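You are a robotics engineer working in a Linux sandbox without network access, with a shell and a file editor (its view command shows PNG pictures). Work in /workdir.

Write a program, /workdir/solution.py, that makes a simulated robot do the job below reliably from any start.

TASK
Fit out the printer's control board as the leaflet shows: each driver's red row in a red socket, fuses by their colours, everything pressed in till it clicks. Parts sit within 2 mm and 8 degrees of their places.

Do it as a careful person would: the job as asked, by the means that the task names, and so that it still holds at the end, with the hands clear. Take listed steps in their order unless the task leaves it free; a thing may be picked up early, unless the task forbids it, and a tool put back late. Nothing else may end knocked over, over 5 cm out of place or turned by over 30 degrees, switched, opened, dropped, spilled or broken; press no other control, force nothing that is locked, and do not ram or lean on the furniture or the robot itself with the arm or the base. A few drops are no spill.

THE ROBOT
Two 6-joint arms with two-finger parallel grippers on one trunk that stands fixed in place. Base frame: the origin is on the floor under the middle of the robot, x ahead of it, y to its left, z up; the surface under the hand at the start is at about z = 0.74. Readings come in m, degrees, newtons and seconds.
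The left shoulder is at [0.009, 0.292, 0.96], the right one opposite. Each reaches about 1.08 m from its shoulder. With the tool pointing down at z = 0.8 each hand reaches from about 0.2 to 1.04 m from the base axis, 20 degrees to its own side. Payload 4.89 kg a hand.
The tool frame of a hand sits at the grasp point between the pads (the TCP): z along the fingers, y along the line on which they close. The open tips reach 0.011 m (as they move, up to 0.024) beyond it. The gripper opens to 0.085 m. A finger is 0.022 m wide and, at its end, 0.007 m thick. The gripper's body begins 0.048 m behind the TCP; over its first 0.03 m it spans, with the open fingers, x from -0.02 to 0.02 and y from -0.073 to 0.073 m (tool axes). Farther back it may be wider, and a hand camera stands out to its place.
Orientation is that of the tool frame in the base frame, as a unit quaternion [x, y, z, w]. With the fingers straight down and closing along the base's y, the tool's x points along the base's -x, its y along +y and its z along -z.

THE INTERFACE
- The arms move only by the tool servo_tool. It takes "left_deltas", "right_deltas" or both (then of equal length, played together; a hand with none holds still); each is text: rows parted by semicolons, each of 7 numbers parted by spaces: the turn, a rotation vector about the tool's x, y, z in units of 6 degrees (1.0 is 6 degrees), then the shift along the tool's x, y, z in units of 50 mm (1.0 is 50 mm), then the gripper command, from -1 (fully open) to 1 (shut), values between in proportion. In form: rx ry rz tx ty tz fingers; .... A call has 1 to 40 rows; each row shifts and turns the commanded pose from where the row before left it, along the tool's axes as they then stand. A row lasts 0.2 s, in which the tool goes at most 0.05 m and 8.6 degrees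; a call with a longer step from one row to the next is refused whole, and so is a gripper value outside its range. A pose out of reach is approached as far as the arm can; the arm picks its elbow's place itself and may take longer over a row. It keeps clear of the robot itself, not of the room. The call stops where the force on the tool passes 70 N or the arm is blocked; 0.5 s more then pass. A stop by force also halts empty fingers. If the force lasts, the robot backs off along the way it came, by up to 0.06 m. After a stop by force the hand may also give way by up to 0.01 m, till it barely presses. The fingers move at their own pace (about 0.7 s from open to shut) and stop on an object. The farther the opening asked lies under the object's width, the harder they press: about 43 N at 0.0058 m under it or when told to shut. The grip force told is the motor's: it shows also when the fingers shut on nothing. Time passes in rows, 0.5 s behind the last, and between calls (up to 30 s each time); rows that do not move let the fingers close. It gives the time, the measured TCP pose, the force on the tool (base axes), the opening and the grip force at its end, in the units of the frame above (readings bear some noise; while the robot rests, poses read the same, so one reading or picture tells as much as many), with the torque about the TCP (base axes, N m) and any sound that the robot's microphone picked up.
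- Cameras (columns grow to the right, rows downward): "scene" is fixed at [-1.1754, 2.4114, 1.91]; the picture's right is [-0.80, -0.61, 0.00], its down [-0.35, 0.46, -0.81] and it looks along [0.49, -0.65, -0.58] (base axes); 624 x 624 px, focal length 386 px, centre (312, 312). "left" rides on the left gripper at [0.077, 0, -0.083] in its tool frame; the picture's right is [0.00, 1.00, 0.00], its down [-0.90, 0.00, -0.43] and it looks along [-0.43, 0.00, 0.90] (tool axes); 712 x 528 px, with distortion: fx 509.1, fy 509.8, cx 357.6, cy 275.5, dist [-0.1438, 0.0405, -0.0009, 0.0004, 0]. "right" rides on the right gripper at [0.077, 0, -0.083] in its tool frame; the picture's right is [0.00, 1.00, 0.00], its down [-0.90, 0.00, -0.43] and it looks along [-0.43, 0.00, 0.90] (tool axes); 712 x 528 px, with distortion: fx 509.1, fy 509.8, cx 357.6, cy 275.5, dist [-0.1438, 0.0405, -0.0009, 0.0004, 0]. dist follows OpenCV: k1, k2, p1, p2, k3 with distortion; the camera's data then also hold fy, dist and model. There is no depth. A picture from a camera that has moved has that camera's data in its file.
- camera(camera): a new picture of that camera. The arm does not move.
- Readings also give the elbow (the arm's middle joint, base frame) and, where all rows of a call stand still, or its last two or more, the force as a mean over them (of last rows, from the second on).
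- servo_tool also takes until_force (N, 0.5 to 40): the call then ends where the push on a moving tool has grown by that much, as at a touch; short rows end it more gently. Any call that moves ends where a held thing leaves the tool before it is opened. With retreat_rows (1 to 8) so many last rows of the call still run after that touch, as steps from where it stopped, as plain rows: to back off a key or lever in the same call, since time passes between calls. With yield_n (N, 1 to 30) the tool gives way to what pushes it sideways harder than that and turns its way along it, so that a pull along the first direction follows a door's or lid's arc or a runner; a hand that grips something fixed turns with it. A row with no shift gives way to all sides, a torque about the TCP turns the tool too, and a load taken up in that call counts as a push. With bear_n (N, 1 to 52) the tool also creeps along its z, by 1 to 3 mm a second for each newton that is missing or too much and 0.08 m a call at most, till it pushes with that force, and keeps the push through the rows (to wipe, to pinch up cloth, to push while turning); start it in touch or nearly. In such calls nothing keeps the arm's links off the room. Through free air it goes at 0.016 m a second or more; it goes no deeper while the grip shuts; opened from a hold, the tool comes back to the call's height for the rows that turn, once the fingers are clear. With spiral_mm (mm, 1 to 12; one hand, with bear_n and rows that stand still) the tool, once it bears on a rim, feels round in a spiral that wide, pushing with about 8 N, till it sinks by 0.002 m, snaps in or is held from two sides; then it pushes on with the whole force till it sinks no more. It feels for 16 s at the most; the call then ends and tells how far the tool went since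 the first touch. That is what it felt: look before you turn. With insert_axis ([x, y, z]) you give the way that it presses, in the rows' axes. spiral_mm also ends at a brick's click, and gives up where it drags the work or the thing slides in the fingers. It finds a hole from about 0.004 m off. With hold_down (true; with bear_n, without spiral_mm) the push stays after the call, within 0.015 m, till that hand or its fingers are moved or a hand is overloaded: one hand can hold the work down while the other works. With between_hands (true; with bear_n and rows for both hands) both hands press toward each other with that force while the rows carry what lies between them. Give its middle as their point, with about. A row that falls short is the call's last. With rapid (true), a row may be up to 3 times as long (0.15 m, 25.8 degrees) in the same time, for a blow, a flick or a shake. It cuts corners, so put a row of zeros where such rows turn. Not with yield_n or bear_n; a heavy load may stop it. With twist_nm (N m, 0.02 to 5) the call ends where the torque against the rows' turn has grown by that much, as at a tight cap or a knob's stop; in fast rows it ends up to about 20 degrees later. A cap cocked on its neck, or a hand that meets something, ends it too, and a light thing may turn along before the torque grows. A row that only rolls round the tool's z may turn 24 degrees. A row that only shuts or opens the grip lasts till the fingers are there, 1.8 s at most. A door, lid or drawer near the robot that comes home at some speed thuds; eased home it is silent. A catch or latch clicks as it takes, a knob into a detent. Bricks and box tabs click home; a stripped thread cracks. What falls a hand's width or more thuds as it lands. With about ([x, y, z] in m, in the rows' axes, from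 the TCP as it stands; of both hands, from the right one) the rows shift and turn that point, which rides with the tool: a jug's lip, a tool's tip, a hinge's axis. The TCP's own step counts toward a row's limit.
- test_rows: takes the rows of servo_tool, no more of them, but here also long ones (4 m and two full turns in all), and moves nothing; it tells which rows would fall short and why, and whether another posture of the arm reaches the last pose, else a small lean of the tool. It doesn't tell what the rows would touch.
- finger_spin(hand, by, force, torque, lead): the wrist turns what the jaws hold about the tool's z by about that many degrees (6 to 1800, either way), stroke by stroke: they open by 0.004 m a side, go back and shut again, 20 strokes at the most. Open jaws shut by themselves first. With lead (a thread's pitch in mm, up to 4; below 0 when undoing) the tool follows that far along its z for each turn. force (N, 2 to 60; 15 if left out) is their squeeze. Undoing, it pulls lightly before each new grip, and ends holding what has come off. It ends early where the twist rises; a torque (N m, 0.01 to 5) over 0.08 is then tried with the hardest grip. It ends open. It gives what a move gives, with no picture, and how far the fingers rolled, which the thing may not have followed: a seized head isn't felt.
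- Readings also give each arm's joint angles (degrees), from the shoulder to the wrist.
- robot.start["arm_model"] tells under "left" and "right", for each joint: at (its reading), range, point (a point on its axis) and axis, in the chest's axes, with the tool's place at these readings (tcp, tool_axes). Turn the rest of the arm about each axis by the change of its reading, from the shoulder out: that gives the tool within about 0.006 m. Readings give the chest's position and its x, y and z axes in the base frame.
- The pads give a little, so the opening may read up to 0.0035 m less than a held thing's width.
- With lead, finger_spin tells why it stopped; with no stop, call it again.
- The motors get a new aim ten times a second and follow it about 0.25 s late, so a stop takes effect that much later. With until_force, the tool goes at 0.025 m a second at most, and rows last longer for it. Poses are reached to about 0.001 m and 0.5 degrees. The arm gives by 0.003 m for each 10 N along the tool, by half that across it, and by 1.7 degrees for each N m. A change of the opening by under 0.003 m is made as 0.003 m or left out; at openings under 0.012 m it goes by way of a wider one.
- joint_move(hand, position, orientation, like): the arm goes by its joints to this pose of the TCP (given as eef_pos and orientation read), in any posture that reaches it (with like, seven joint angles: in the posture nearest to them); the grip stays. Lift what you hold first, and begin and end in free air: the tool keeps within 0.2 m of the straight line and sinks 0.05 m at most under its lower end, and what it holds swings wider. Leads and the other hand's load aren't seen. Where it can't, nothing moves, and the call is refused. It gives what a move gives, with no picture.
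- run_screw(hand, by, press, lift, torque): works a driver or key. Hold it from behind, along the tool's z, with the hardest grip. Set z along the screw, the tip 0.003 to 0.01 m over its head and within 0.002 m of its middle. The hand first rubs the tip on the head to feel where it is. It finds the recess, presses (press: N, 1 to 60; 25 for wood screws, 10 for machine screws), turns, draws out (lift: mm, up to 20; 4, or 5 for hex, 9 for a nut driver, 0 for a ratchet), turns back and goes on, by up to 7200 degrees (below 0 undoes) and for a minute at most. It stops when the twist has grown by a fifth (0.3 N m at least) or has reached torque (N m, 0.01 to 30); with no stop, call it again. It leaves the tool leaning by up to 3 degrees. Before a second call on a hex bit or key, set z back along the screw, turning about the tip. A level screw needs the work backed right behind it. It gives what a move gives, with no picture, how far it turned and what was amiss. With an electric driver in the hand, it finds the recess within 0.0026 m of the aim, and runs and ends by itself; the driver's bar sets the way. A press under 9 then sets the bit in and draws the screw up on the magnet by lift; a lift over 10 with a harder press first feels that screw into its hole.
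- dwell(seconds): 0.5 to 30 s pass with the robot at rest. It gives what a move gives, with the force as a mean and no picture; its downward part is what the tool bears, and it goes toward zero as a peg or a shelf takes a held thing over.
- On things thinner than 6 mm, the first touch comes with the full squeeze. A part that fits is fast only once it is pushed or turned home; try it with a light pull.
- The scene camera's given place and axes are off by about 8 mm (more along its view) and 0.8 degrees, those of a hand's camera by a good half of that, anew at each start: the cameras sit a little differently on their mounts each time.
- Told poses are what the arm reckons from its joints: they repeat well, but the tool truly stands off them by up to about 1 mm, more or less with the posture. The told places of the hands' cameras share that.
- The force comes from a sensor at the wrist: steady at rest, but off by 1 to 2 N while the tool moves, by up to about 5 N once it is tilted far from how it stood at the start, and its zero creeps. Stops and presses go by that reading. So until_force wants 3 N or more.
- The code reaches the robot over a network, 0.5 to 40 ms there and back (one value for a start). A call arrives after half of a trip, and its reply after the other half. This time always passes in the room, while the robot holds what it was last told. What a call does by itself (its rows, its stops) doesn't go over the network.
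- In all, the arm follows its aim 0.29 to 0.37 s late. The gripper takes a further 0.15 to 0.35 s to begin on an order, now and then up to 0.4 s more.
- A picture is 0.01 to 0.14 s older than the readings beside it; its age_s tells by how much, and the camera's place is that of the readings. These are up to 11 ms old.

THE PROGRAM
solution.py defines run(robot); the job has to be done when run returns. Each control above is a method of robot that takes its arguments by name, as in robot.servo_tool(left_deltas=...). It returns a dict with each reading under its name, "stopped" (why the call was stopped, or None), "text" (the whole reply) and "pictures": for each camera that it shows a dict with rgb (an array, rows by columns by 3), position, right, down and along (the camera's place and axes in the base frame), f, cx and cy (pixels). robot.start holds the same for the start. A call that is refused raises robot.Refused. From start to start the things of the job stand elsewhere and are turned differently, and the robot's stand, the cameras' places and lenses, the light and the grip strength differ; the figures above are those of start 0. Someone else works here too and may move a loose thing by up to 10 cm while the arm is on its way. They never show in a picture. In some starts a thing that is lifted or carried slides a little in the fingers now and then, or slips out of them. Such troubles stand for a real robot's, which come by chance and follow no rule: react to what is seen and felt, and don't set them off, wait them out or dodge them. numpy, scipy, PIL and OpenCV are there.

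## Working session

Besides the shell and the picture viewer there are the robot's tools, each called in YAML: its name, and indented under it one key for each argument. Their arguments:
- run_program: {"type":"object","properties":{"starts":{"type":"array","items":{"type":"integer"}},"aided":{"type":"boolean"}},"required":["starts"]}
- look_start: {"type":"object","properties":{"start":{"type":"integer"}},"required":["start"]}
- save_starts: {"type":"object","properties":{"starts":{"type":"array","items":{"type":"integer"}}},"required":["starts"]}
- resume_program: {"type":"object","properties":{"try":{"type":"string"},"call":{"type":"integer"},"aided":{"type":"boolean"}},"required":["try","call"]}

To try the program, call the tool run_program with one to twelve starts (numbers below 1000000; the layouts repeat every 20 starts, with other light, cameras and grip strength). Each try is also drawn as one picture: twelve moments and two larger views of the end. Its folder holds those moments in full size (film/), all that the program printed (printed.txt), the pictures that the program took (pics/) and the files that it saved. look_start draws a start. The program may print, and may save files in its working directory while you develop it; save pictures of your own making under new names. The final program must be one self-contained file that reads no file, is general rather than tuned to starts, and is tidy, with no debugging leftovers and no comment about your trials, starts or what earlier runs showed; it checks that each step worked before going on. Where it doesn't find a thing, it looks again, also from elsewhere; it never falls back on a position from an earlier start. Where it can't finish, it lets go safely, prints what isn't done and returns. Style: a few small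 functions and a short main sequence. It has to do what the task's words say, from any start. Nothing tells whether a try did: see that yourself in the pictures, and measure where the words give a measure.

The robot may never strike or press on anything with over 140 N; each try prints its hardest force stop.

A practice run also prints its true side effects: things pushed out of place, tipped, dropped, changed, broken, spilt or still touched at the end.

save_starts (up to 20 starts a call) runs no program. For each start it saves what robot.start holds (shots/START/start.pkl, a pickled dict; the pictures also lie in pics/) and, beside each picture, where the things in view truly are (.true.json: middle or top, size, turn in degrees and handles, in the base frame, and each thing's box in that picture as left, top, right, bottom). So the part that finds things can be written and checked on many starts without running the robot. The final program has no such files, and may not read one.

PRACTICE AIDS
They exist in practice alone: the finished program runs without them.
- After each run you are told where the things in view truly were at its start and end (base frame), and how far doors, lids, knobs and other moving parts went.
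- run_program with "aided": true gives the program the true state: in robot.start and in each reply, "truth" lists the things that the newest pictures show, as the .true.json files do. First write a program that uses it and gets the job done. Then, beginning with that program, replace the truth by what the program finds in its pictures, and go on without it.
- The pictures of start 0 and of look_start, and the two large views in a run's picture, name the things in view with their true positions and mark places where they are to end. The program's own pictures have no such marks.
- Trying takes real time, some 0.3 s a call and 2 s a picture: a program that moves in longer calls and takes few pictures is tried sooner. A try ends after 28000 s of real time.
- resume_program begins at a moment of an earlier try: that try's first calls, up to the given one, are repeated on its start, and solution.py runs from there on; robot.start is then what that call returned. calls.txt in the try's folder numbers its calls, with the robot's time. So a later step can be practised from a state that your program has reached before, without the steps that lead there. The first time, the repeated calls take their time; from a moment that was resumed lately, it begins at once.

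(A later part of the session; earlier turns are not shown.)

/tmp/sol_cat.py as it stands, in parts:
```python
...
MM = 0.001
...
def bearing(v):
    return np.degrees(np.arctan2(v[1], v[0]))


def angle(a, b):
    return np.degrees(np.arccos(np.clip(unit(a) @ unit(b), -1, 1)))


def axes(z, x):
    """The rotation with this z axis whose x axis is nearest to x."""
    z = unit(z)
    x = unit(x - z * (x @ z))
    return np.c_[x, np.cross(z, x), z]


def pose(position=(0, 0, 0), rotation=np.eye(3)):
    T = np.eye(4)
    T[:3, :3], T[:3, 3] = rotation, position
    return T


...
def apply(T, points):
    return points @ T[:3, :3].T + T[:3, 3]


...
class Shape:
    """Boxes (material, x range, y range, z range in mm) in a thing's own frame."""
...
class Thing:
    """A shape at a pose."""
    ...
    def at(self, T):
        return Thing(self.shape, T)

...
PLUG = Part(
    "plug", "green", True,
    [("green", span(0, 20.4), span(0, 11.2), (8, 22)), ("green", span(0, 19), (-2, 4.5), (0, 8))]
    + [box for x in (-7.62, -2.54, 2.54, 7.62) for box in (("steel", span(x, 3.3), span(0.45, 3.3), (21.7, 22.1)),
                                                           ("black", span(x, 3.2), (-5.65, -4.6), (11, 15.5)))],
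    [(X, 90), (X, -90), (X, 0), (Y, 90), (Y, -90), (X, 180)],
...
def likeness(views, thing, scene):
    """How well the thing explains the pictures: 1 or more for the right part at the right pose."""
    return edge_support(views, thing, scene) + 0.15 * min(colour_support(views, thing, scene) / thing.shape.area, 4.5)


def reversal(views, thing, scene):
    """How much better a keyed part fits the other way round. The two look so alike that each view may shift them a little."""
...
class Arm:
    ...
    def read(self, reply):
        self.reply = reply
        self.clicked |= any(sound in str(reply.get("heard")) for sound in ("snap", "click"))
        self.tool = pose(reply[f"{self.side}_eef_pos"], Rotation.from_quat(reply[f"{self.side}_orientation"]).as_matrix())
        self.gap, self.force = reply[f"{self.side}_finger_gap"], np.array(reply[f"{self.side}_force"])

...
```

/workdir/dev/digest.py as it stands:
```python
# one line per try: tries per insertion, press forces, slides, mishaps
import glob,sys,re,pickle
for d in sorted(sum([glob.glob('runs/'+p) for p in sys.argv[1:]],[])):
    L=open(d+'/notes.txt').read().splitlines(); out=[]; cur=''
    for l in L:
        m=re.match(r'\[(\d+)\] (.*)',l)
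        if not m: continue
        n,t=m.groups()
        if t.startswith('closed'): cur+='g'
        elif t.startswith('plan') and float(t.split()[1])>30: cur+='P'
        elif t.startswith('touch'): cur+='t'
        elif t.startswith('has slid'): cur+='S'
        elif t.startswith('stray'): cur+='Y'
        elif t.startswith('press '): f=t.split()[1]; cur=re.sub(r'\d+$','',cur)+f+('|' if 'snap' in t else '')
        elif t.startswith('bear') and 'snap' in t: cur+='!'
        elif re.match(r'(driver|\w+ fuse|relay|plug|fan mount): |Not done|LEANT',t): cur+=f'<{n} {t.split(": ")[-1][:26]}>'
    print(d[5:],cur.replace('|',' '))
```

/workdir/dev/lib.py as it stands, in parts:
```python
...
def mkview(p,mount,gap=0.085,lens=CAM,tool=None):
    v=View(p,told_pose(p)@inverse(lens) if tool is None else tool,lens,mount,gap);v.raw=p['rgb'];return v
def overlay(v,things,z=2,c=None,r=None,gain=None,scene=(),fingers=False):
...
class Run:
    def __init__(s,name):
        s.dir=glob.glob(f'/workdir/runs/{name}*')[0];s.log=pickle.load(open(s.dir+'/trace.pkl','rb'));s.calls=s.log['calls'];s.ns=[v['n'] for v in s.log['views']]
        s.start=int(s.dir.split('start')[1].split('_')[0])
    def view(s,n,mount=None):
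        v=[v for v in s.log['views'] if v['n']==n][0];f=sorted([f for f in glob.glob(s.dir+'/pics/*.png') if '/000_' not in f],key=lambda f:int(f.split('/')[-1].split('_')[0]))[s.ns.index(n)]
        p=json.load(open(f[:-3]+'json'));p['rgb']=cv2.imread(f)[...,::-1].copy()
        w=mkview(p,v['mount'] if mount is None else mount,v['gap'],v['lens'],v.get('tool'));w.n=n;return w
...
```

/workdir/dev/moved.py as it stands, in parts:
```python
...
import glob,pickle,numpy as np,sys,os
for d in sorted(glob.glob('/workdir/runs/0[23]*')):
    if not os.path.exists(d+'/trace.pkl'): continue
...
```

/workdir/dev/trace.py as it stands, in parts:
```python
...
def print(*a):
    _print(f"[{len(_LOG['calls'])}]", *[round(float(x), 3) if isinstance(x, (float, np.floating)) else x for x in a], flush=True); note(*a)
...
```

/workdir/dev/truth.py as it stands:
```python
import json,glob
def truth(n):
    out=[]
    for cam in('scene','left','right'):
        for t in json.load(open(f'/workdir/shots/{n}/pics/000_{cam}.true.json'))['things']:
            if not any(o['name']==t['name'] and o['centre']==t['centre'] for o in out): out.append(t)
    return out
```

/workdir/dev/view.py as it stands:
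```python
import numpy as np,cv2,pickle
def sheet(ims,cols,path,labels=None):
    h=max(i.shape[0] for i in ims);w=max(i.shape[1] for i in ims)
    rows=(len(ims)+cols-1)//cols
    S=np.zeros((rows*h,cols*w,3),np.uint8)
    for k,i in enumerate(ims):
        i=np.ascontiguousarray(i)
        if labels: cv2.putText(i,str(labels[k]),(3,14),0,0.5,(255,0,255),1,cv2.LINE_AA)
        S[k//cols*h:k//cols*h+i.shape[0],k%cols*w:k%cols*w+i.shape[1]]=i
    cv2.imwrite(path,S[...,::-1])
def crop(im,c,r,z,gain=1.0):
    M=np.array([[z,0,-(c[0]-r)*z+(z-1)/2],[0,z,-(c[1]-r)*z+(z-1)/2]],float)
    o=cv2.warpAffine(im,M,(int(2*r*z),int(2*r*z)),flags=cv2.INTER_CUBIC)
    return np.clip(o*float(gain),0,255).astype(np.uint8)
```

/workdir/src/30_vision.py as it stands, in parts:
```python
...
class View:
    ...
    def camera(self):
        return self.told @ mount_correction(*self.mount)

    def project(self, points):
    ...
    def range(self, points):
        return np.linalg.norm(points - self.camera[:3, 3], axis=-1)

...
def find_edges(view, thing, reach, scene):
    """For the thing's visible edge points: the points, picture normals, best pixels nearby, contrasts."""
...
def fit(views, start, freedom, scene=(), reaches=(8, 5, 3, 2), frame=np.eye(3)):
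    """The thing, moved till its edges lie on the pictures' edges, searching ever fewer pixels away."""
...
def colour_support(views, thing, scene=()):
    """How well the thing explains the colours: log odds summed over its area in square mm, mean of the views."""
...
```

run_program:
  starts: [20,22,27,29,36,38]
  aided: true

```text
start 20: the program ran to its end; ended at 2035 s after 875 calls; force stops 0; side effects: none; picture: runs/039_start20/film.png
truly, at the start (base frame, m): control unit middle [0.875, -0.177, 0.786], turned -94.0 degrees; stepper driver middle [0.713, -0.037, 0.747], turned 156.0 degrees; stepper driver middle [0.707, 0.043, 0.747], turned 89.0 degrees; stepper driver middle [0.778, -0.039, 0.747], turned -31.0 degrees; stepper driver middle [0.929, 0.033, 0.747], turned -46.0 degrees; stepper driver middle [0.751, 0.007, 0.747], turned -98.0 degrees; red fuse middle [0.939, -0.335, 0.742], turned -55.0 degrees; blue fuse middle [0.699, -0.391, 0.742], turned 91.0 degrees; yellow fuse middle [0.877, -0.451, 0.742], turned -150.0 degrees; relay middle [0.76, -0.448, 0.748], turned 125.0 degrees; terminal plug middle [0.704, -0.264, 0.746], turned 123.0 degrees; terminal plug middle [0.643, -0.378, 0.746], turned -7.0 degrees; fan mount middle [0.681, -0.164, 0.747], turned 35.0 degrees; fuse rack middle [0.802, -0.32, 0.745], turned -90.0 degrees; red tape gun middle [0.816, 0.209, 0.769], turned 10.0 degrees
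truly, at the end (base frame, m): control unit middle [0.875, -0.177, 0.786], turned -94.0 degrees; stepper driver middle [0.895, -0.178, 0.807], turned -94.0 degrees; stepper driver middle [0.898, -0.122, 0.807], turned -94.0 degrees; stepper driver middle [0.893, -0.206, 0.807], turned -94.0 degrees; stepper driver middle [0.891, -0.234, 0.807], turned -94.0 degrees; stepper driver middle [0.897, -0.15, 0.807], turned -94.0 degrees; red fuse middle [0.854, -0.101, 0.805], turned 86.0 degrees; blue fuse middle [0.853, -0.127, 0.805], turned -94.0 degrees; yellow fuse middle [0.851, -0.153, 0.805], turned -94.0 degrees; relay middle [0.847, -0.187, 0.81], turned -94.0 degrees; terminal plug middle [0.838, -0.246, 0.805], turned -94.0 degrees; terminal plug middle [0.84, -0.216, 0.805], turned -94.0 degrees; fan mount middle [0.895, -0.178, 0.833], turned 86.0 degrees; control board leaflet middle [1.083, -0.146, 0.873], turned -92.0 degrees; fuse rack middle [0.802, -0.32, 0.745], turned -90.0 degrees; red tape gun middle [0.816, 0.209, 0.769], turned 10.0 degrees
truly, parts that move: shipping carton left bottom flap turns from 90 (shut) to 0 (open) degrees: 0 at the start, 0 to 0 on the way, 0 at the end; shipping carton back bottom flap turns from 90 (shut) to 0 (open) degrees: 0 at the start, 0 to 0 on the way, 0 at the end; shipping carton back wall turns from 90 (shut) to 0 (open) degrees: 178 at the start, 178 to 178 on the way, 178 at the end; shipping carton right bottom flap turns from 90 (shut) to 0 (open) degrees: -0 at the start, -0 to -0 on the way, -0 at the end; shipping carton right wall turns from 90 (shut) to 0 (open) degrees: 2 at the start, 2 to 2 on the way, 2 at the end; shipping carton back top flap turns from 90 (shut) to 0 (open) degrees: 0 at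 the start, 0 to 0 on the way, 0 at the end; shipping carton right top flap turns from 90 (shut) to 0 (open) degrees: -0 at the start, -0 to -0 on the way, -0 at the end
[139] driver: it is not in the fingers
[875] All parts have clicked into their seats.
[875] cpu 223.175

start 22: the program ran to its end; ended at 1750 s after 791 calls; force stops 0; side effects: none; picture: runs/039_start22/film.png
truly, at the start (base frame, m): control unit middle [0.832, -0.26, 0.786], turned -90.0 degrees; stepper driver middle [0.733, -0.242, 0.747], turned 122.0 degrees; stepper driver middle [0.67, -0.104, 0.747], turned 142.0 degrees; stepper driver middle [0.737, -0.165, 0.747], turned 76.0 degrees; stepper driver middle [0.707, -0.023, 0.751], turned -27.0 degrees; stepper driver middle [0.918, -0.125, 0.747], turned -161.0 degrees; red fuse middle [0.845, -0.526, 0.742], turned -109.0 degrees; blue fuse middle [0.694, -0.37, 0.742], turned -70.0 degrees; yellow fuse middle [0.759, -0.491, 0.742], turned 128.0 degrees; terminal plug middle [0.94, -0.361, 0.746], turned -29.0 degrees; terminal plug middle [0.778, -0.613, 0.746], turned -130.0 degrees; fan mount middle [0.67, -0.24, 0.747], turned -83.0 degrees; fuse rack middle [0.802, -0.42, 0.745], turned -90.0 degrees; red tape gun middle [0.816, 0.109, 0.769], turned 10.0 degrees; shipping carton right bottom flap middle [0.7, 0.315, 0.744], turned to -0.0 degrees (shut 90.0, open 0.0); shipping carton back bottom flap middle [0.696, 0.345, 0.751], turned to 0.0 degrees (shut 90.0, open 0.0)
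truly, at the end (base frame, m): control unit middle [0.832, -0.26, 0.786], turned -90.0 degrees; stepper driver middle [0.852, -0.26, 0.807], turned -90.0 degrees; stepper driver middle [0.852, -0.204, 0.807], turned -90.0 degrees; stepper driver middle [0.852, -0.288, 0.807], turned -91.0 degrees; stepper driver middle [0.852, -0.232, 0.807], turned -90.0 degrees; stepper driver middle [0.852, -0.316, 0.807], turned -90.0 degrees; red fuse middle [0.807, -0.186, 0.805], turned -90.0 degrees; blue fuse middle [0.807, -0.212, 0.805], turned -90.0 degrees; yellow fuse middle [0.807, -0.238, 0.805], turned -90.0 degrees; relay middle [0.805, -0.272, 0.81], turned -90.0 degrees; terminal plug middle [0.8, -0.332, 0.805], turned -90.0 degrees; terminal plug middle [0.8, -0.302, 0.805], turned -91.0 degrees; fan mount middle [0.852, -0.26, 0.833], turned -90.0 degrees; fuse rack middle [0.802, -0.42, 0.745], turned -90.0 degrees; red tape gun middle [0.816, 0.109, 0.769], turned 10.0 degrees; control board leaflet middle [1.098, -0.353, 0.873], turned -87.0 degrees
truly, parts that move: shipping carton right bottom flap turns from 90 (shut) to 0 (open) degrees: -0 at the start, -0 to -0 on the way, -0 at the end; shipping carton back bottom flap turns from 90 (shut) to 0 (open) degrees: 0 at the start, 0 to 0 on the way, 0 at the end; shipping carton left bottom flap turns from 90 (shut) to 0 (open) degrees: 0 at the start, 0 to 0 on the way, 0 at the end; shipping carton right wall turns from 90 (shut) to 0 (open) degrees: 2 at the start, 2 to 2 on the way, 2 at the end; shipping carton right top flap turns from 90 (shut) to 0 (open) degrees: -0 at the start, -0 to -0 on the way, -0 at the end; shipping carton back top flap turns from 90 (shut) to 0 (open) degrees: 0 at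 the start, 0 to 0 on the way, 0 at the end
[791] All parts have clicked into their seats.
[791] cpu 210.008

start 27: the program ran to its end; ended at 2471 s after 1044 calls; force stops 0; side effects: none; picture: runs/039_start27/film.png
truly, at the start (base frame, m): control unit middle [0.85, -0.171, 0.786], turned 76.0 degrees; stepper driver middle [0.696, -0.007, 0.747], turned -124.0 degrees; stepper driver middle [0.739, 0.007, 0.747], turned 94.0 degrees; stepper driver middle [0.794, -0.018, 0.747], turned -120.0 degrees; stepper driver middle [0.83, 0.056, 0.747], turned -73.0 degrees; stepper driver middle [0.947, 0.003, 0.747], turned 138.0 degrees; red fuse middle [0.854, -0.404, 0.742], turned -14.0 degrees; blue fuse middle [0.685, -0.339, 0.742], turned 97.0 degrees; yellow fuse middle [0.796, -0.414, 0.742], turned 9.0 degrees; relay middle [0.908, -0.391, 0.748], turned 47.0 degrees; terminal plug middle [0.936, -0.342, 0.746], turned 3.0 degrees; terminal plug middle [0.721, -0.427, 0.746], turned 70.0 degrees; fan mount middle [0.669, -0.174, 0.747], turned -99.0 degrees; red tape gun middle [0.816, 0.209, 0.769], turned 10.0 degrees; shipping carton right bottom flap middle [0.7, 0.415, 0.744], turned to -0.0 degrees (shut 90.0, open 0.0)
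truly, at the end (base frame, m): control unit middle [0.85, -0.171, 0.786], turned 76.0 degrees; stepper driver middle [0.817, -0.22, 0.807], turned 76.0 degrees; stepper driver middle [0.824, -0.193, 0.807], turned 76.0 degrees; stepper driver middle [0.831, -0.166, 0.807], turned 76.0 degrees; stepper driver middle [0.838, -0.139, 0.807], turned 76.0 degrees; stepper driver middle [0.845, -0.112, 0.807], turned 76.0 degrees; red fuse middle [0.856, -0.249, 0.805], turned -104.0 degrees; blue fuse middle [0.863, -0.224, 0.805], turned 76.0 degrees; yellow fuse middle [0.869, -0.199, 0.805], turned 76.0 degrees; relay middle [0.879, -0.166, 0.81], turned 76.0 degrees; terminal plug middle [0.899, -0.109, 0.805], turned 76.0 degrees; terminal plug middle [0.892, -0.139, 0.805], turned 76.0 degrees; fan mount middle [0.831, -0.166, 0.833], turned 76.0 degrees; control board leaflet middle [1.108, -0.098, 0.873], turned -89.0 degrees; fuse rack middle [0.802, -0.32, 0.745], turned -90.0 degrees; red tape gun middle [0.816, 0.209, 0.769], turned 10.0 degrees
truly, parts that move: shipping carton right bottom flap turns from 90 (shut) to 0 (open) degrees: -0 at the start, -0 to -0 on the way, -0 at the end; shipping carton back bottom flap turns from 90 (shut) to 0 (open) degrees: 0 at the start, 0 to 0 on the way, 0 at the end; shipping carton back wall turns from 90 (shut) to 0 (open) degrees: 178 at the start, 178 to 178 on the way, 178 at the end; shipping carton right wall turns from 90 (shut) to 0 (open) degrees: 2 at the start, 2 to 2 on the way, 2 at the end; shipping carton back top flap turns from 90 (shut) to 0 (open) degrees: 0 at the start, 0 to 0 on the way, 0 at the end; shipping carton right top flap turns from 90 (shut) to 0 (open) degrees: -0 at the start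, -0 to -0 on the way, -0 at the end
[128] driver: it is not in the fingers
[180] driver: it is not in the fingers
[437] driver: it is not in the fingers
[693] yellow fuse: it is not in the fingers
[1044] All parts have clicked into their seats.
[1044] cpu 424.589

start 29: the program ran to its end; ended at 2082 s after 916 calls; force stops 0; side effects: none; picture: runs/039_start29/film.png
truly, at the start (base frame, m): control unit middle [0.871, -0.145, 0.786], turned 88.0 degrees; stepper driver middle [0.731, -0.167, 0.747], turned -68.0 degrees; stepper driver middle [0.837, 0.01, 0.747], turned 37.0 degrees; stepper driver middle [0.671, -0.098, 0.747], turned -25.0 degrees; stepper driver middle [0.95, 0.068, 0.747], turned 162.0 degrees; stepper driver middle [0.899, 0.027, 0.747], turned 10.0 degrees; red fuse middle [0.743, -0.226, 0.742], turned 137.0 degrees; blue fuse middle [0.736, -0.44, 0.742], turned 142.0 degrees; yellow fuse middle [0.794, -0.298, 0.745], turned 157.0 degrees; relay middle [0.921, -0.304, 0.748], turned -78.0 degrees; terminal plug middle [0.786, -0.485, 0.746], turned -101.0 degrees; terminal plug middle [0.89, -0.412, 0.746], turned -75.0 degrees; fan mount middle [0.667, -0.301, 0.747], turned -93.0 degrees; fuse rack middle [0.802, -0.32, 0.745], turned -90.0 degrees; red tape gun middle [0.816, 0.209, 0.769], turned 10.0 degrees
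truly, at the end (base frame, m): control unit middle [0.871, -0.145, 0.786], turned 88.0 degrees; stepper driver middle [0.85, -0.201, 0.807], turned 88.0 degrees; stepper driver middle [0.851, -0.145, 0.807], turned 88.0 degrees; stepper driver middle [0.851, -0.173, 0.807], turned 88.0 degrees; stepper driver middle [0.853, -0.089, 0.807], turned 88.0 degrees; stepper driver middle [0.852, -0.117, 0.807], turned 88.0 degrees; red fuse middle [0.895, -0.22, 0.805], turned -92.0 degrees; blue fuse middle [0.895, -0.194, 0.805], turned 88.0 degrees; yellow fuse middle [0.896, -0.168, 0.805], turned 88.0 degrees; relay middle [0.899, -0.134, 0.81], turned 88.0 degrees; terminal plug middle [0.905, -0.104, 0.805], turned 88.0 degrees; terminal plug middle [0.906, -0.074, 0.805], turned 88.0 degrees; fan mount middle [0.851, -0.145, 0.833], turned -92.0 degrees; fuse rack middle [0.802, -0.32, 0.745], turned -90.0 degrees; red tape gun middle [0.816, 0.209, 0.769], turned 10.0 degrees; control board leaflet middle [1.115, -0.213, 0.873], turned -80.0 degrees
truly, parts that move: shipping carton left bottom flap turns from 90 (shut) to 0 (open) degrees: 0 at the start, 0 to 0 on the way, 0 at the end; shipping carton back bottom flap turns from 90 (shut) to 0 (open) degrees: 0 at the start, 0 to 0 on the way, 0 at the end; shipping carton back wall turns from 90 (shut) to 0 (open) degrees: 178 at the start, 178 to 178 on the way, 178 at the end; shipping carton back top flap turns from 90 (shut) to 0 (open) degrees: 0 at the start, 0 to 0 on the way, 0 at the end; shipping carton right bottom flap turns from 90 (shut) to 0 (open) degrees: -0 at the start, -0 to -0 on the way, -0 at the end; shipping carton right wall turns from 90 (shut) to 0 (open) degrees: 2 at the start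, 2 to 2 on the way, 2 at the end; shipping carton right top flap turns from 90 (shut) to 0 (open) degrees: -0 at the start, -0 to -0 on the way, -0 at the end
[65] driver: it is not in the fingers
[916] All parts have clicked into their seats.
[916] cpu 261.602

start 36: the program ran to its end; ended at 3276 s after 1311 calls; force stops 0; side effects: none; picture: runs/039_start36/film.png
truly, at the start (base frame, m): control unit middle [0.829, -0.26, 0.786], turned -167.0 degrees; stepper driver middle [0.687, -0.096, 0.747], turned -36.0 degrees; stepper driver middle [0.823, -0.047, 0.747], turned 62.0 degrees; stepper driver middle [0.855, -0.103, 0.747], turned 9.0 degrees; stepper driver middle [0.758, -0.024, 0.747], turned -49.0 degrees; stepper driver middle [0.911, -0.153, 0.747], turned 28.0 degrees; red fuse middle [0.979, -0.516, 0.742], turned -29.0 degrees; blue fuse middle [0.769, -0.357, 0.742], turned 60.0 degrees; yellow fuse middle [0.81, -0.492, 0.742], turned 53.0 degrees; relay middle [0.93, -0.411, 0.748], turned 170.0 degrees; terminal plug middle [0.646, -0.482, 0.746], turned -68.0 degrees; terminal plug middle [0.856, -0.5, 0.746], turned -122.0 degrees; fan mount middle [0.646, -0.256, 0.747], turned 110.0 degrees; fuse rack middle [0.802, -0.42, 0.745], turned -90.0 degrees; red tape gun middle [0.816, 0.109, 0.769], turned 10.0 degrees; shipping carton right bottom flap middle [0.7, 0.315, 0.744], turned to -0.0 degrees (shut 90.0, open 0.0)
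truly, at the end (base frame, m): control unit middle [0.829, -0.259, 0.786], turned -167.0 degrees; stepper driver middle [0.888, -0.267, 0.807], turned -168.0 degrees; stepper driver middle [0.833, -0.279, 0.807], turned -168.0 degrees; stepper driver middle [0.806, -0.285, 0.807], turned -168.0 degrees; stepper driver middle [0.861, -0.273, 0.807], turned -168.0 degrees; stepper driver middle [0.779, -0.291, 0.807], turned -168.0 degrees; red fuse middle [0.896, -0.218, 0.805], turned -167.0 degrees; blue fuse middle [0.871, -0.224, 0.805], turned -167.0 degrees; yellow fuse middle [0.845, -0.23, 0.805], turned -167.0 degrees; relay middle [0.812, -0.235, 0.81], turned 11.0 degrees; terminal plug middle [0.781, -0.237, 0.805], turned -168.0 degrees; terminal plug middle [0.752, -0.243, 0.805], turned -168.0 degrees; fan mount middle [0.833, -0.279, 0.833], turned 13.0 degrees; control board leaflet middle [1.106, -0.283, 0.873], turned -90.0 degrees; fuse rack middle [0.802, -0.42, 0.745], turned -90.0 degrees; red tape gun middle [0.816, 0.109, 0.769], turned 10.0 degrees
truly, parts that move: shipping carton right bottom flap turns from 90 (shut) to 0 (open) degrees: -0 at the start, -0 to -0 on the way, -0 at the end; shipping carton left bottom flap turns from 90 (shut) to 0 (open) degrees: 0 at the start, 0 to 0 on the way, 0 at the end; shipping carton back bottom flap turns from 90 (shut) to 0 (open) degrees: 0 at the start, 0 to 0 on the way, 0 at the end; shipping carton back wall turns from 90 (shut) to 0 (open) degrees: 178 at the start, 178 to 178 on the way, 178 at the end; shipping carton right wall turns from 90 (shut) to 0 (open) degrees: 2 at the start, 2 to 2 on the way, 2 at the end; shipping carton back top flap turns from 90 (shut) to 0 (open)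 degrees: 0 at the start, 0 to 0 on the way, 0 at the end; shipping carton right top flap turns from 90 (shut) to 0 (open) degrees: -0 at the start, -0 to -0 on the way, -0 at the end
[78] driver: it is not in the fingers
[863] plug: it sticks in its socket
[919] plug: it does not click
[969] plug: it does not click
[1039] plug: it sticks in its socket
[1111] plug: it sticks in its socket
[1186] plug: it sticks in its socket
[1311] All parts have clicked into their seats.
[1311] cpu 725.865

start 38: the program ran to its end; ended at 2130 s after 971 calls; force stops 0; side effects: none; picture: runs/039_start38/film.png
truly, at the start (base frame, m): control unit middle [0.787, -0.265, 0.786], turned -85.0 degrees; stepper driver middle [0.661, -0.095, 0.747], turned 131.0 degrees; stepper driver middle [0.678, -0.016, 0.747], turned -154.0 degrees; stepper driver middle [0.805, -0.113, 0.751], turned -109.0 degrees; stepper driver middle [0.793, -0.026, 0.747], turned 81.0 degrees; stepper driver middle [0.728, -0.111, 0.747], turned 121.0 degrees; blue fuse middle [0.767, -0.451, 0.745], turned 58.0 degrees; yellow fuse middle [0.858, -0.475, 0.745], turned -106.0 degrees; relay middle [0.93, -0.377, 0.748], turned -154.0 degrees; terminal plug middle [0.921, -0.197, 0.746], turned 73.0 degrees; terminal plug middle [0.689, -0.461, 0.746], turned -12.0 degrees; fan mount middle [0.657, -0.301, 0.747], turned -80.0 degrees; fuse rack middle [0.848, -0.455, 0.745], turned -79.0 degrees; red tape gun middle [0.816, 0.109, 0.769], turned 10.0 degrees; shipping carton right bottom flap middle [0.7, 0.315, 0.744], turned to -0.0 degrees (shut 90.0, open 0.0); shipping carton back bottom flap middle [0.696, 0.345, 0.751], turned to 0.0 degrees (shut 90.0, open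 0.0)
truly, at the end (base frame, m): control unit middle [0.788, -0.265, 0.786], turned -85.0 degrees; stepper driver middle [0.803, -0.208, 0.807], turned -85.0 degrees; stepper driver middle [0.805, -0.236, 0.807], turned -85.0 degrees; stepper driver middle [0.812, -0.319, 0.807], turned -85.0 degrees; stepper driver middle [0.81, -0.291, 0.807], turned -85.0 degrees; stepper driver middle [0.808, -0.264, 0.807], turned -85.0 degrees; red fuse middle [0.757, -0.194, 0.805], turned 95.0 degrees; blue fuse middle [0.759, -0.22, 0.805], turned -85.0 degrees; yellow fuse middle [0.761, -0.246, 0.805], turned -85.0 degrees; relay middle [0.762, -0.28, 0.81], turned -85.0 degrees; terminal plug middle [0.762, -0.34, 0.805], turned -85.0 degrees; terminal plug middle [0.759, -0.31, 0.805], turned -85.0 degrees; fan mount middle [0.808, -0.264, 0.833], turned 95.0 degrees; fuse rack middle [0.848, -0.455, 0.745], turned -79.0 degrees; control board leaflet middle [1.09, -0.341, 0.873], turned -90.0 degrees; shipping carton left bottom flap middle [0.7, 0.525, 0.748], turned to 0.0 degrees (shut 90.0, open 0.0)
truly, parts that move: shipping carton right bottom flap turns from 90 (shut) to 0 (open) degrees: -0 at the start, -0 to -0 on the way, -0 at the end; shipping carton back bottom flap turns from 90 (shut) to 0 (open) degrees: 0 at the start, 0 to 0 on the way, 0 at the end; shipping carton left bottom flap turns from 90 (shut) to 0 (open) degrees: 0 at the start, 0 to 0 on the way, 0 at the end; shipping carton right wall turns from 90 (shut) to 0 (open) degrees: 2 at the start, 2 to 2 on the way, 2 at the end; shipping carton back top flap turns from 90 (shut) to 0 (open) degrees: 0 at the start, 0 to 0 on the way, 0 at the end; shipping carton right top flap turns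 from 90 (shut) to 0 (open) degrees: -0 at the start, -0 to -0 on the way, -0 at the end
[163] driver: it is not in the fingers
[427] red fuse: it is not in the fingers
[810] plug: it is not in the fingers
[971] All parts have clicked into their seats.
[971] cpu 325.961
```

```bash
cd /workdir; cp -r src bak/src_039; python3 dev/digest.py '039*' | cut -c1-420; awk -F'[][]' '$2>=835 && $2<=920' runs/039_start36/notes.txt | grep -vE "hint|steer|\] part|\] board|rack|leaflet" | cut -c1-200 | head -50
```

```text
039_start20 ggt24 gg<139 it is not in the fingers>gggt24 gt32 ggt32 Pgggt32 ggt16 ggt24 ggt16 ggt24 ggt16 ggt24 gt24 
039_start22 ggt16 gt16 ggt16 gggt24 gggt24 ggt16 ggt24 ggt32 ggt24 ggt24 ggt24 gt16 
039_start27 ggt32 g<128 it is not in the fingers>g<180 it is not in the fingers>ggt32 gggt32 ggt24 Pg<437 it is not in the fingers>Pgggt16 ggt16 ggt24 g<693 it is not in the fingers>ggt32 ggt24 ggt24 ggt16 gStt16 
039_start29 g<65 it is not in the fingers>gggt32 gt16 gggt24 gggt16 gggt16 ggt24 ggt24 Pgggt24 ggt32 ggt24 ggt24 gt24 
039_start36 gg<78 it is not in the fingers>gt32 ggSt32 gggt24 gggt24 gggt24 gggt24 ggt32 ggt16 ggt32 ggt24 ggt52<863 it sticks in its socket>Y52<919 it does not click>Y52<969 it does not click>YgSt52<1039 it sticks in its socket>YgSt52<1111 it sticks in its socket>YgSt52<1186 it sticks in its socket>Ygt24 gSSt24 
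039_start38 ggt32 ggg<163 it is not in the fingers>gt24 ggt24 ggt24 gt24 g<427 it is not in the fingers>gt24 Pggt24 Pgggt16 ggt24 ggt24 gg<810 it is not in the fingers>gggt24 gt16 
[835] load [-0.1  0.2  0.7]
[839] sight held [ 0.15 -0.64  0.11] [-0.12 -0.07  0.09] 0.496 board [ 0.09 -1.38  0.17] 793.5 0.168 0.578
[840] lower [-0.08 -0.56 -0.84] [ 0.3  1.  -0.4] None
[842] sight held [ 0.1  -0.11  0.07] [ 0.05 -0.   -0.01] 0.488 board [ 0.21  0.04 -0.17] 793.3 0.019 0.562
[844] lower [-0.3 -0.4  8.3] [0.2 0.9 0.4] stopped in row 5 (right hand): the force on the tool changed by as much as was a
[844] rim [ 0.41 -3.78 -0.2 ] [ 0.13 -0.06 -0.38] [0.2 0.9 0.4] 11.3 None [([0.751, -0.242, 0.813], 12.0, 1)]
[847] sight held [-0.04 -0.   -0.02] [0.01 0.01 0.04] 0.507 board [-0.12 -0.12  0.16] 793.5 -0.009 0.556
[851] lower [ 0.1 -1.2  6.7] [ 1.  -0.1  0.9] stopped in row 7 (right hand): the force on the tool changed by as much as was a
[851] touch [ 0.1   0.53 -1.64] [ 0.12 -0.04  0.05] [ 1.  -0.1  0.9] 11.3 None [([0.752, -0.246, 0.812], 12.0, 1)]
[852] press 8 [ 751.7 -246.6  838.5] [ 0.7 -2.1  8. ] None [0. 1.] -2.142
[853] press 16 [ 751.7 -246.6  838.5] [-3.1 -0.8 15. ] None [-0.07  0.5 ] -2.142
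[854] press 24 [ 751.5 -246.6  838.4] [-2.5 -0.8 23.8] None [-0.9   0.32] -2.242
[855] press 32 [ 751.4 -246.6  838.3] [-2.2  0.8 31.2] None [-1.67  0.15] -2.342
[856] press 40 [ 751.3 -246.6  837.5] [-1.4 -1.4 39.4] None [-2.37  0.37] -3.142
[857] press 46 [ 751.3 -246.6  836.2] [ 0.2 -0.2 45. ] None [-2.97  0.05] -4.442
[858] press 52 [ 751.4 -246.6  834.3] [-2.5 -0.2 51.2] None [-3.27  0.02] -6.342
[859] press 52 [ 751.3 -246.5  834. ] [ 0.4 -0.2 51.5] None [-4.05 -0.1 ] -6.642
[860] pressed [-0.16  0.34 -6.74] [0.17 0.42 0.05] [2.4 0.8 4.4] 11.3 None [([0.752, -0.246, 0.811], 12.0, 1)]
[863] plug: it sticks in its socket
[873] refit [ 0.18 -0.41  0.42] 0.485
[906] refit [-0.1   0.3  -0.21] 0.432
[906] stray [ 748.61 -243.17  805.67] 0.67 plug [ 752.67 -243.64  812.37] tilt 4.1 xz 0.01 yz -0.07 yaw -167.3 low 60.9
[906] == checkpoint plug
[906] offset [0.12 0.33 6.67] 4.299
[910] lower [-0.19 -0.61  1.39] [0.  0.8 2.3] None
[911] press 8 [ 752.9 -245.1  845.8] [-0.6  0.3  7.1] None [0.1 0.7] -inf
[912] press 16 [ 752.8 -245.   845.7] [-3.2  0.  15. ] None [0.05 0.48] -inf
[913] press 24 [ 752.5 -245.   845.6] [-4.   1.5 24.6] None [-0.45  0.28] -inf
[914] press 32 [ 752.3 -244.5  845.4] [-4.7  0.4 31.7] None [-1.25 -0.05] -inf
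[915] press 40 [ 752.2 -244.4  845.2] [-4.6  1.1 39.4] None [-2.32 -0.25] -inf
[916] press 46 [ 752.  -244.   845.1] [-2.8  0.7 46.7] None [-3.27 -0.57] -inf
[917] press 52 [ 751.9 -243.7  844.8] [-2.2  2.5 52. ] None [-3.87 -0.9 ] -inf
[918] press 52 [ 751.8 -243.6  844.7] [-2.4  2.1 52. ] None [-4.32 -0.57] -inf
[919] plug: it does not click
```

```bash
cd /workdir; awk -F'[][]' '$2>=795 && $2<=835' runs/039_start36/notes.txt | grep -E "raw|inspect|plan|closed|checkpoint" | cut -c1-190; grep -E "stray|offset" runs/039_start36/notes.txt | cut -c1-170; cat dev/fliptest.py; cat > /tmp/t.py <<'E'
exec(open('/workdir/dev/lib.py').read())
R=Run('039_start36'); tiles=[]
for n,tag,things,more in R.log['notes']:
    if tag=='inspect' and 795<n<835:
        th=R.things('inspect',n)[0]
        for m in [m for m in R.ns if m<=n][-2:]:
            v=R.view(m); c=v.project(th.middle).astype(int); tiles+=[overlay(v,[],4,c,45),overlay(v,[th],4,c,45)]
            print(m,[(x['centre'],x['yaw'],x['tilt']) for x in R.calls[m-1][2]['truth'] if 'plug' in x['name'] and np.linalg.norm(x['centre']-th.middle)<0.02])
for n in (839,842):
    th=R.things('sight',n)[0]; v=R.view(n); c=v.project(th.middle).astype(int); tiles+=[overlay(v,[],2,c,90),overlay(v,[th],2,c,90)]
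cv2.imwrite('v/a.png',np.vstack([np.hstack(tiles[k:k+4]) for k in range(0,len(tiles),4)])[...,::-1])
E
python3 /tmp/t.py
```

```text
[806] == checkpoint plug
[812] raw 1.02 plug [ 855.28 -501.95  748.3 ] tilt 90.1 xz 0.00 yz 1.00 yaw 146.8 low 2.6
[812] inspect 1.02 plug [ 855.28 -501.95  745.65] tilt 90.1 xz 0.00 yz 1.00 yaw 146.8 low 0.0 [-1.01 -2.83 -0.01]
[812] plan 9.244 20.4 54.114 36.0 plug [ 666.57 -102.88  751.05] tilt 0.0 xz 0.00 yz 0.00 yaw 89.6 low 0.0
[817] closed 20.3 20.4 [-1.1 -0.3 -0.4] [ 0.18 -0.39 -0.39] 48.6
[824] == checkpoint plug
[830] raw 0.655 plug [ 664.34 -102.7   751.58] tilt 0.1 xz 0.00 yz -0.00 yaw 92.3 low 0.5
[830] inspect 0.792 plug [ 663.58 -102.52  751.61] tilt 1.1 xz -0.02 yz 0.01 yaw -92.2 low 0.4 [-2.99  0.36  0.56]
[830] plan 0.445 11.2 1.11 0.113 plug [ 752.54 -243.64  805.35] tilt 0.1 xz 0.00 yz 0.00 yaw -168.2 low 54.3
[834] closed 11.3 11.2 [0.3 0.5 1. ] [ 0.91 -0.79 -0.81] 48.6
[906] stray [ 748.61 -243.17  805.67] 0.67 plug [ 752.67 -243.64  812.37] tilt 4.1 xz 0.01 yz -0.07 yaw -167.3 low 60.9
[906] offset [0.12 0.33 6.67] 4.299
[956] stray [ 748.35 -242.83  805.44] 0.708 plug [ 752.15 -243.35  811.46] tilt 1.5 xz 0.01 yz -0.02 yaw -168.4 low 60.2
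[956] offset [ 0.43 -0.03  5.96] 1.592
[1006] stray [ 748.3  -242.23  805.41] 0.696 plug [ 751.59 -242.75  811.17] tilt 3.3 xz 0.06 yz 0.01 yaw -168.1 low 59.6
[1006] offset [ 1.29 -0.45  5.76] 3.308
[1080] stray [ 748.81 -243.69  805.85] 0.658 plug [ 753.7  -243.06  812.47] tilt 8.1 xz -0.04 yz -0.14 yaw -170.5 low 60.6
[1080] offset [-1.78 -1.01  6.69] 8.426
[1154] stray [ 748.9  -242.75  805.42] 0.711 plug [ 752.99 -243.53  811.47] tilt 2.4 xz 0.01 yz -0.04 yaw -168.2 low 60.1
[1154] offset [-0.27  0.56  5.97] 2.522
[1223] stray [ 748.63 -243.4   805.52] 0.656 plug [ 752.87 -243.99  812.17] tilt 7.7 xz 0.01 yz 0.13 yaw 12.8 low 60.8
[1223] offset [-0.2  -0.4   6.73] 178.716
exec(open('/workdir/dev/lib.py').read())
import os
for d in sorted(sum([glob.glob('/workdir/runs/'+p) for p in sys.argv[1:]],[])):
    R=Run(os.path.basename(d)); out={'plug':[],'driver':[]}; hand={'plug':[],'driver':[]}
    for n,tag,things,more in R.log['notes']:
        if tag=='inspect' and things and things[0][0] in out:
            t=R.things('inspect',n)[0]
            k=R.ns.index(n); views=[R.view(m) for m in R.ns[k-1:k+1]]
            out[things[0][0]].append(reversal(views,t,()))
        if tag=='sight' and things[0][0] in out:
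            v=R.view(n); held,b,gr=R.things('sight',n)
            hand[things[0][0]].append(reversal([v],held,[b]))
    f=lambda x:' '.join(f'{a:.2f}' for a in sorted(x)[::-1][:3])
    print(os.path.basename(d),'table plug',f(out['plug']),'drv',f(out['driver']),'| hand plug',f(hand['plug']),'drv',f(hand['driver']),flush=True)
809 [([0.856, -0.5, 0.746], -122.0, 90)]
812 [([0.856, -0.5, 0.746], -122.0, 90)]
827 [([0.665, -0.103, 0.751], 89.0, 0)]
830 [([0.665, -0.103, 0.751], 89.0, 0)]
```

View /workdir/v/a.png

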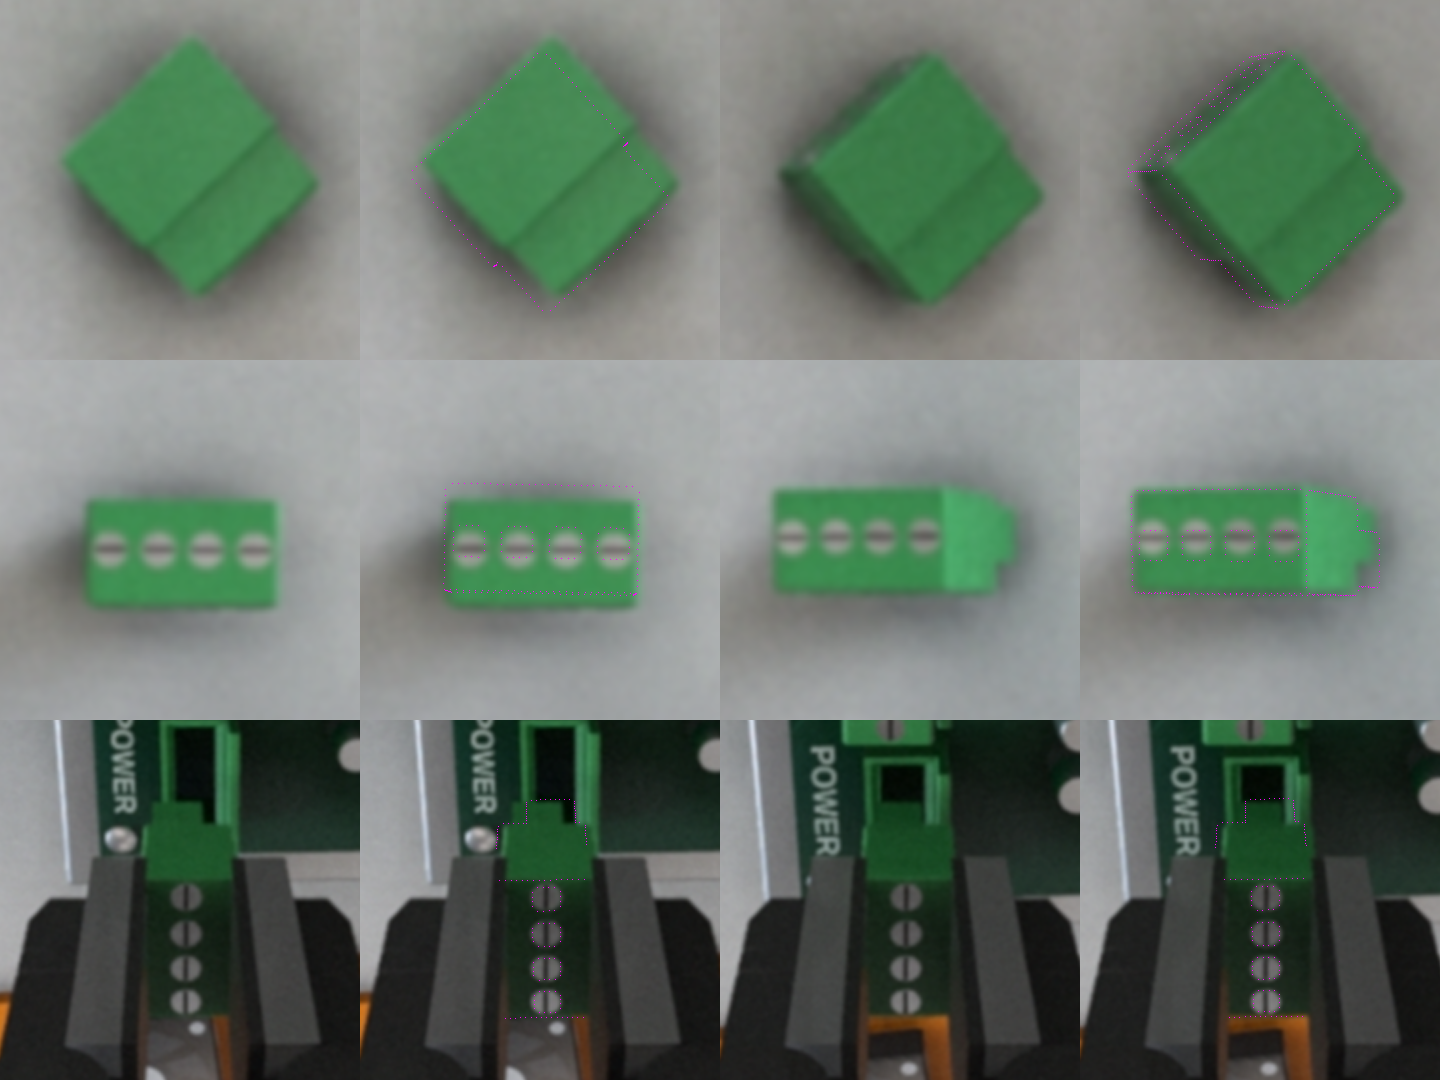

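```bash
cd /workdir; cat > dev/flipdata.py <<'E'
# all recorded plug sightings, turned the true way round
exec(open('/workdir/dev/lib.py').read())
import os
out=[]
def crop_view(R,m):
    v=[v for v in R.log['views'] if v['n']==m][0]; f=sorted([f for f in glob.glob(R.dir+'/pics/*.png') if '/000_' not in f],key=lambda f:int(f.split('/')[-1].split('_')[0]))[R.ns.index(m)]
    return (f,v)
for d in sorted(glob.glob('/workdir/runs/0[23]*')):
    name=os.path.basename(d)
    if name[:3] not in ('028','029','031','034','035','039') or not os.path.exists(d+'/trace.pkl'): continue
    R=Run(name)
    for n,tag,things,more in R.log['notes']:
        if tag in('inspect','sight') and things and things[0][0]=='plug':
            th=R.things(tag,n); k=R.ns.index(n); ns=R.ns[k-1:k+1] if tag=='inspect' else [n]
            T=[x for m in ns for x in R.calls[m-1][2].get('truth',[]) if 'plug' in x['name'] and np.linalg.norm(x['centre']-th[0].middle)<0.008]
            if not T: continue
            dy=(bearing(th[0].pose[:3,0])-T[0]['yaw']+180)%360-180; up=angle(th[0].pose[:3,2],Z)
            wrong=abs(dy)>120
            out.append(dict(run=name,n=n,tag=tag,up=up,wrong=wrong,dy=dy,pose=(th[0].reversed if wrong and up<30 else th[0]).pose,views=[crop_view(R,m) for m in ns],board=(th[1].shape.boxes,th[1].pose) if tag=='sight' else None))
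pickle.dump(out,open('dev/flip.pkl','wb'))
for tag in('inspect','sight'):
    for lo,hi in((0,30),(30,181)):
        S=[o for o in out if o['tag']==tag and lo<=o['up']<hi]; print(tag,lo,len(S),[(o['run'],o['n']) for o in S if o['wrong']][:12])
E
python3 dev/flipdata.py | cut -c1-330
cat > dev/flipeval.py <<'E'
exec(open('/workdir/dev/lib.py').read())
D=pickle.load(open('dev/flip.pkl','rb'))
def load(f,v):
    p=json.load(open(f[:-3]+'json'));p['rgb']=cv2.imread(f)[...,::-1].copy(); return mkview(p,v['mount'],v['gap'],v['lens'],v.get('tool'))
BODY=Shape(PLUG.boxes[:1])
def esum(view,thing,scene):
    points, _, pixels, contrast = find_edges(view, thing, 2, scene)
    if not len(points): return 0
    misses = np.linalg.norm(view.project(apply(thing.pose, points)) - pixels, axis=1)
    s=np.clip(contrast / 0.1, 0, 1) * np.exp(-0.5 * misses ** 2); k=(points[:,2]<7.9*MM)|((points[:,2]>10*MM)&(points[:,2]<16*MM)&(np.abs(points[:,0])<9.8*MM))
    return (s[k]-0.35).sum()
res=[]
for o in D[int(sys.argv[1])::2]:
    if o['up']>30: continue
    views=[load(*x) for x in o['views']]; th=Thing(PLUG,o['pose']); scene=[Thing(Shape(o['board'][0]),o['board'][1])] if o['board'] else []
    old=reversal(views,th,scene) if o['tag']=='inspect' else likeness(views,th.reversed,scene)-likeness(views,th,scene)
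    c=e=0
    for v in views:
        t=th.at(fit([v],Thing(BODY,th.pose),(0.01,0.01,0.5,1,1,0.01),scene,(5,3,2)).pose) if o['tag']=='inspect' else th
        c+=colour_support([v],t.reversed,scene)-colour_support([v],t,scene); e+=esum(v,t.reversed,scene)-esum(v,t,scene)
    res.append((o['tag'],o['run'],o['n'],old,c,e))
pickle.dump(res,open(f'/tmp/flip{sys.argv[1]}.pkl','wb'))
E
cat > dev/flipshow.py <<'E'
import pickle,numpy as np
np.set_printoptions(precision=2,suppress=True,linewidth=170)
R=sum([pickle.load(open(f'/tmp/flip{k}.pkl','rb')) for k in(0,1)],[])
for tag in sorted({r[0] for r in R}):
    S=[r for r in R if r[0]==tag]; print(tag,len(S))
    for j in range(3,len(S[0])):
        x=np.sort([r[j] for r in S]); print('  ',j,'pct10/50/90',np.percentile(x,[10,50,90]),'worst',x[::-1][:6],[(r[1],r[2]) for r in sorted(S,key=lambda r:-r[j])[:2]])
E
(python3 dev/flipeval.py 0 & python3 dev/flipeval.py 1; wait); python3 dev/flipshow.py
```

```text
inspect 0 55 [('031_start17', 752), ('039_start36', 830)]
inspect 30 68 []
sight 0 215 [('031_start17', 761), ('031_start17', 764), ('031_start17', 769), ('039_start36', 839), ('039_start36', 842), ('039_start36', 847), ('039_start36', 1017), ('039_start36', 1020), ('039_start36', 1025), ('039_start36', 1089), ('039_start36', 1092), ('039_start36', 1097)]
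sight 30 0 []
inspect 55
   3 pct10/50/90 [-0.25 -0.21 -0.15] worst [ 0.13 -0.13 -0.14 -0.14 -0.15 -0.15] [('039_start36', 830), ('028_start32', 996)]
   4 pct10/50/90 [-183.96 -149.26  -94.55] worst [-35.71 -47.13 -60.7  -80.7  -88.55 -92.84] [('028_start32', 996), ('039_start36', 830)]
   5 pct10/50/90 [-42.23 -10.86  14.33] worst [60.88 55.99 43.19 32.05 28.68 21.36] [('029_start28', 656), ('031_start18', 720)]
sight 215
   3 pct10/50/90 [-0.39 -0.29 -0.22] worst [0.3  0.3  0.29 0.26 0.25 0.25] [('039_start36', 1171), ('039_start36', 1166)]
   4 pct10/50/90 [-60.8  -42.07  -1.4 ] worst [39.44 35.71 33.55 32.48 29.67 29.4 ] [('039_start36', 1171), ('039_start36', 1166)]
   5 pct10/50/90 [-17.85  -5.85   5.33] worst [13.54 12.52 12.42 12.04 10.98 10.65] [('039_start36', 1163), ('039_start36', 1017)]
```

```bash
cd /workdir; python3 - <<'E'
s=open('dev/flipeval.py').read()
a=s.index("    old=reversal"); b=s.index("pickle.dump")
s=s[:a]+'''    A=[];B=[];C=[];E=[]
    for v in views:
        fr=np.eye(3) if o['tag']=='inspect' else axes(th.middle-v.camera[:3,3],v.tool[:3,0])
        t=th.at(fit([v],Thing(BODY,th.pose),(0.01,0.01,0.5,1,1,0.01),scene,(5,3,2),fr).pose)
        A.append(likeness([v],t.reversed,scene)-likeness([v],t,scene))
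        f=[fit([v],g,(0.01,0.01,0.5,0.7,0.7,0.01),scene,(3,2),fr) for g in (t.reversed,t)]
        B.append(likeness([v],f[0],scene)-likeness([v],f[1],scene))
        f=[fit([v],g,(0.01,0.01,0.5,1,1,0.01),scene,(6,4,3,2),fr) for g in (th.reversed,th)]
        C.append(likeness([v],f[0],scene)-likeness([v],f[1],scene))
    res.append((o['tag'],o['run'],o['n'],np.mean(A),np.mean(B),np.mean(C)))
'''+s[b:]
open('dev/flipeval.py','w').write(s)
E
(python3 dev/flipeval.py 0 & python3 dev/flipeval.py 1; wait); python3 dev/flipshow.py
```

```text
inspect 55
   3 pct10/50/90 [-0.25 -0.21 -0.16] worst [-0.09 -0.13 -0.13 -0.13 -0.15 -0.15] [('028_start32', 996), ('039_start27', 948)]
   4 pct10/50/90 [-0.24 -0.19 -0.16] worst [-0.13 -0.13 -0.14 -0.15 -0.16 -0.16] [('028_start32', 996), ('029_start32', 724)]
   5 pct10/50/90 [-0.24 -0.19 -0.15] worst [-0.13 -0.14 -0.15 -0.15 -0.15 -0.15] [('028_start32', 996), ('029_start32', 786)]
sight 215
   3 pct10/50/90 [-0.38 -0.21  0.15] worst [0.32 0.28 0.28 0.26 0.26 0.24] [('035_start15', 1167), ('035_start15', 1215)]
   4 pct10/50/90 [-0.39 -0.26  0.05] worst [0.35 0.34 0.34 0.29 0.28 0.28] [('035_start15', 1161), ('035_start15', 1151)]
   5 pct10/50/90 [-0.19 -0.07  0.04] worst [0.1  0.1  0.1  0.09 0.08 0.08] [('031_start19', 715), ('035_start15', 1151)]
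```

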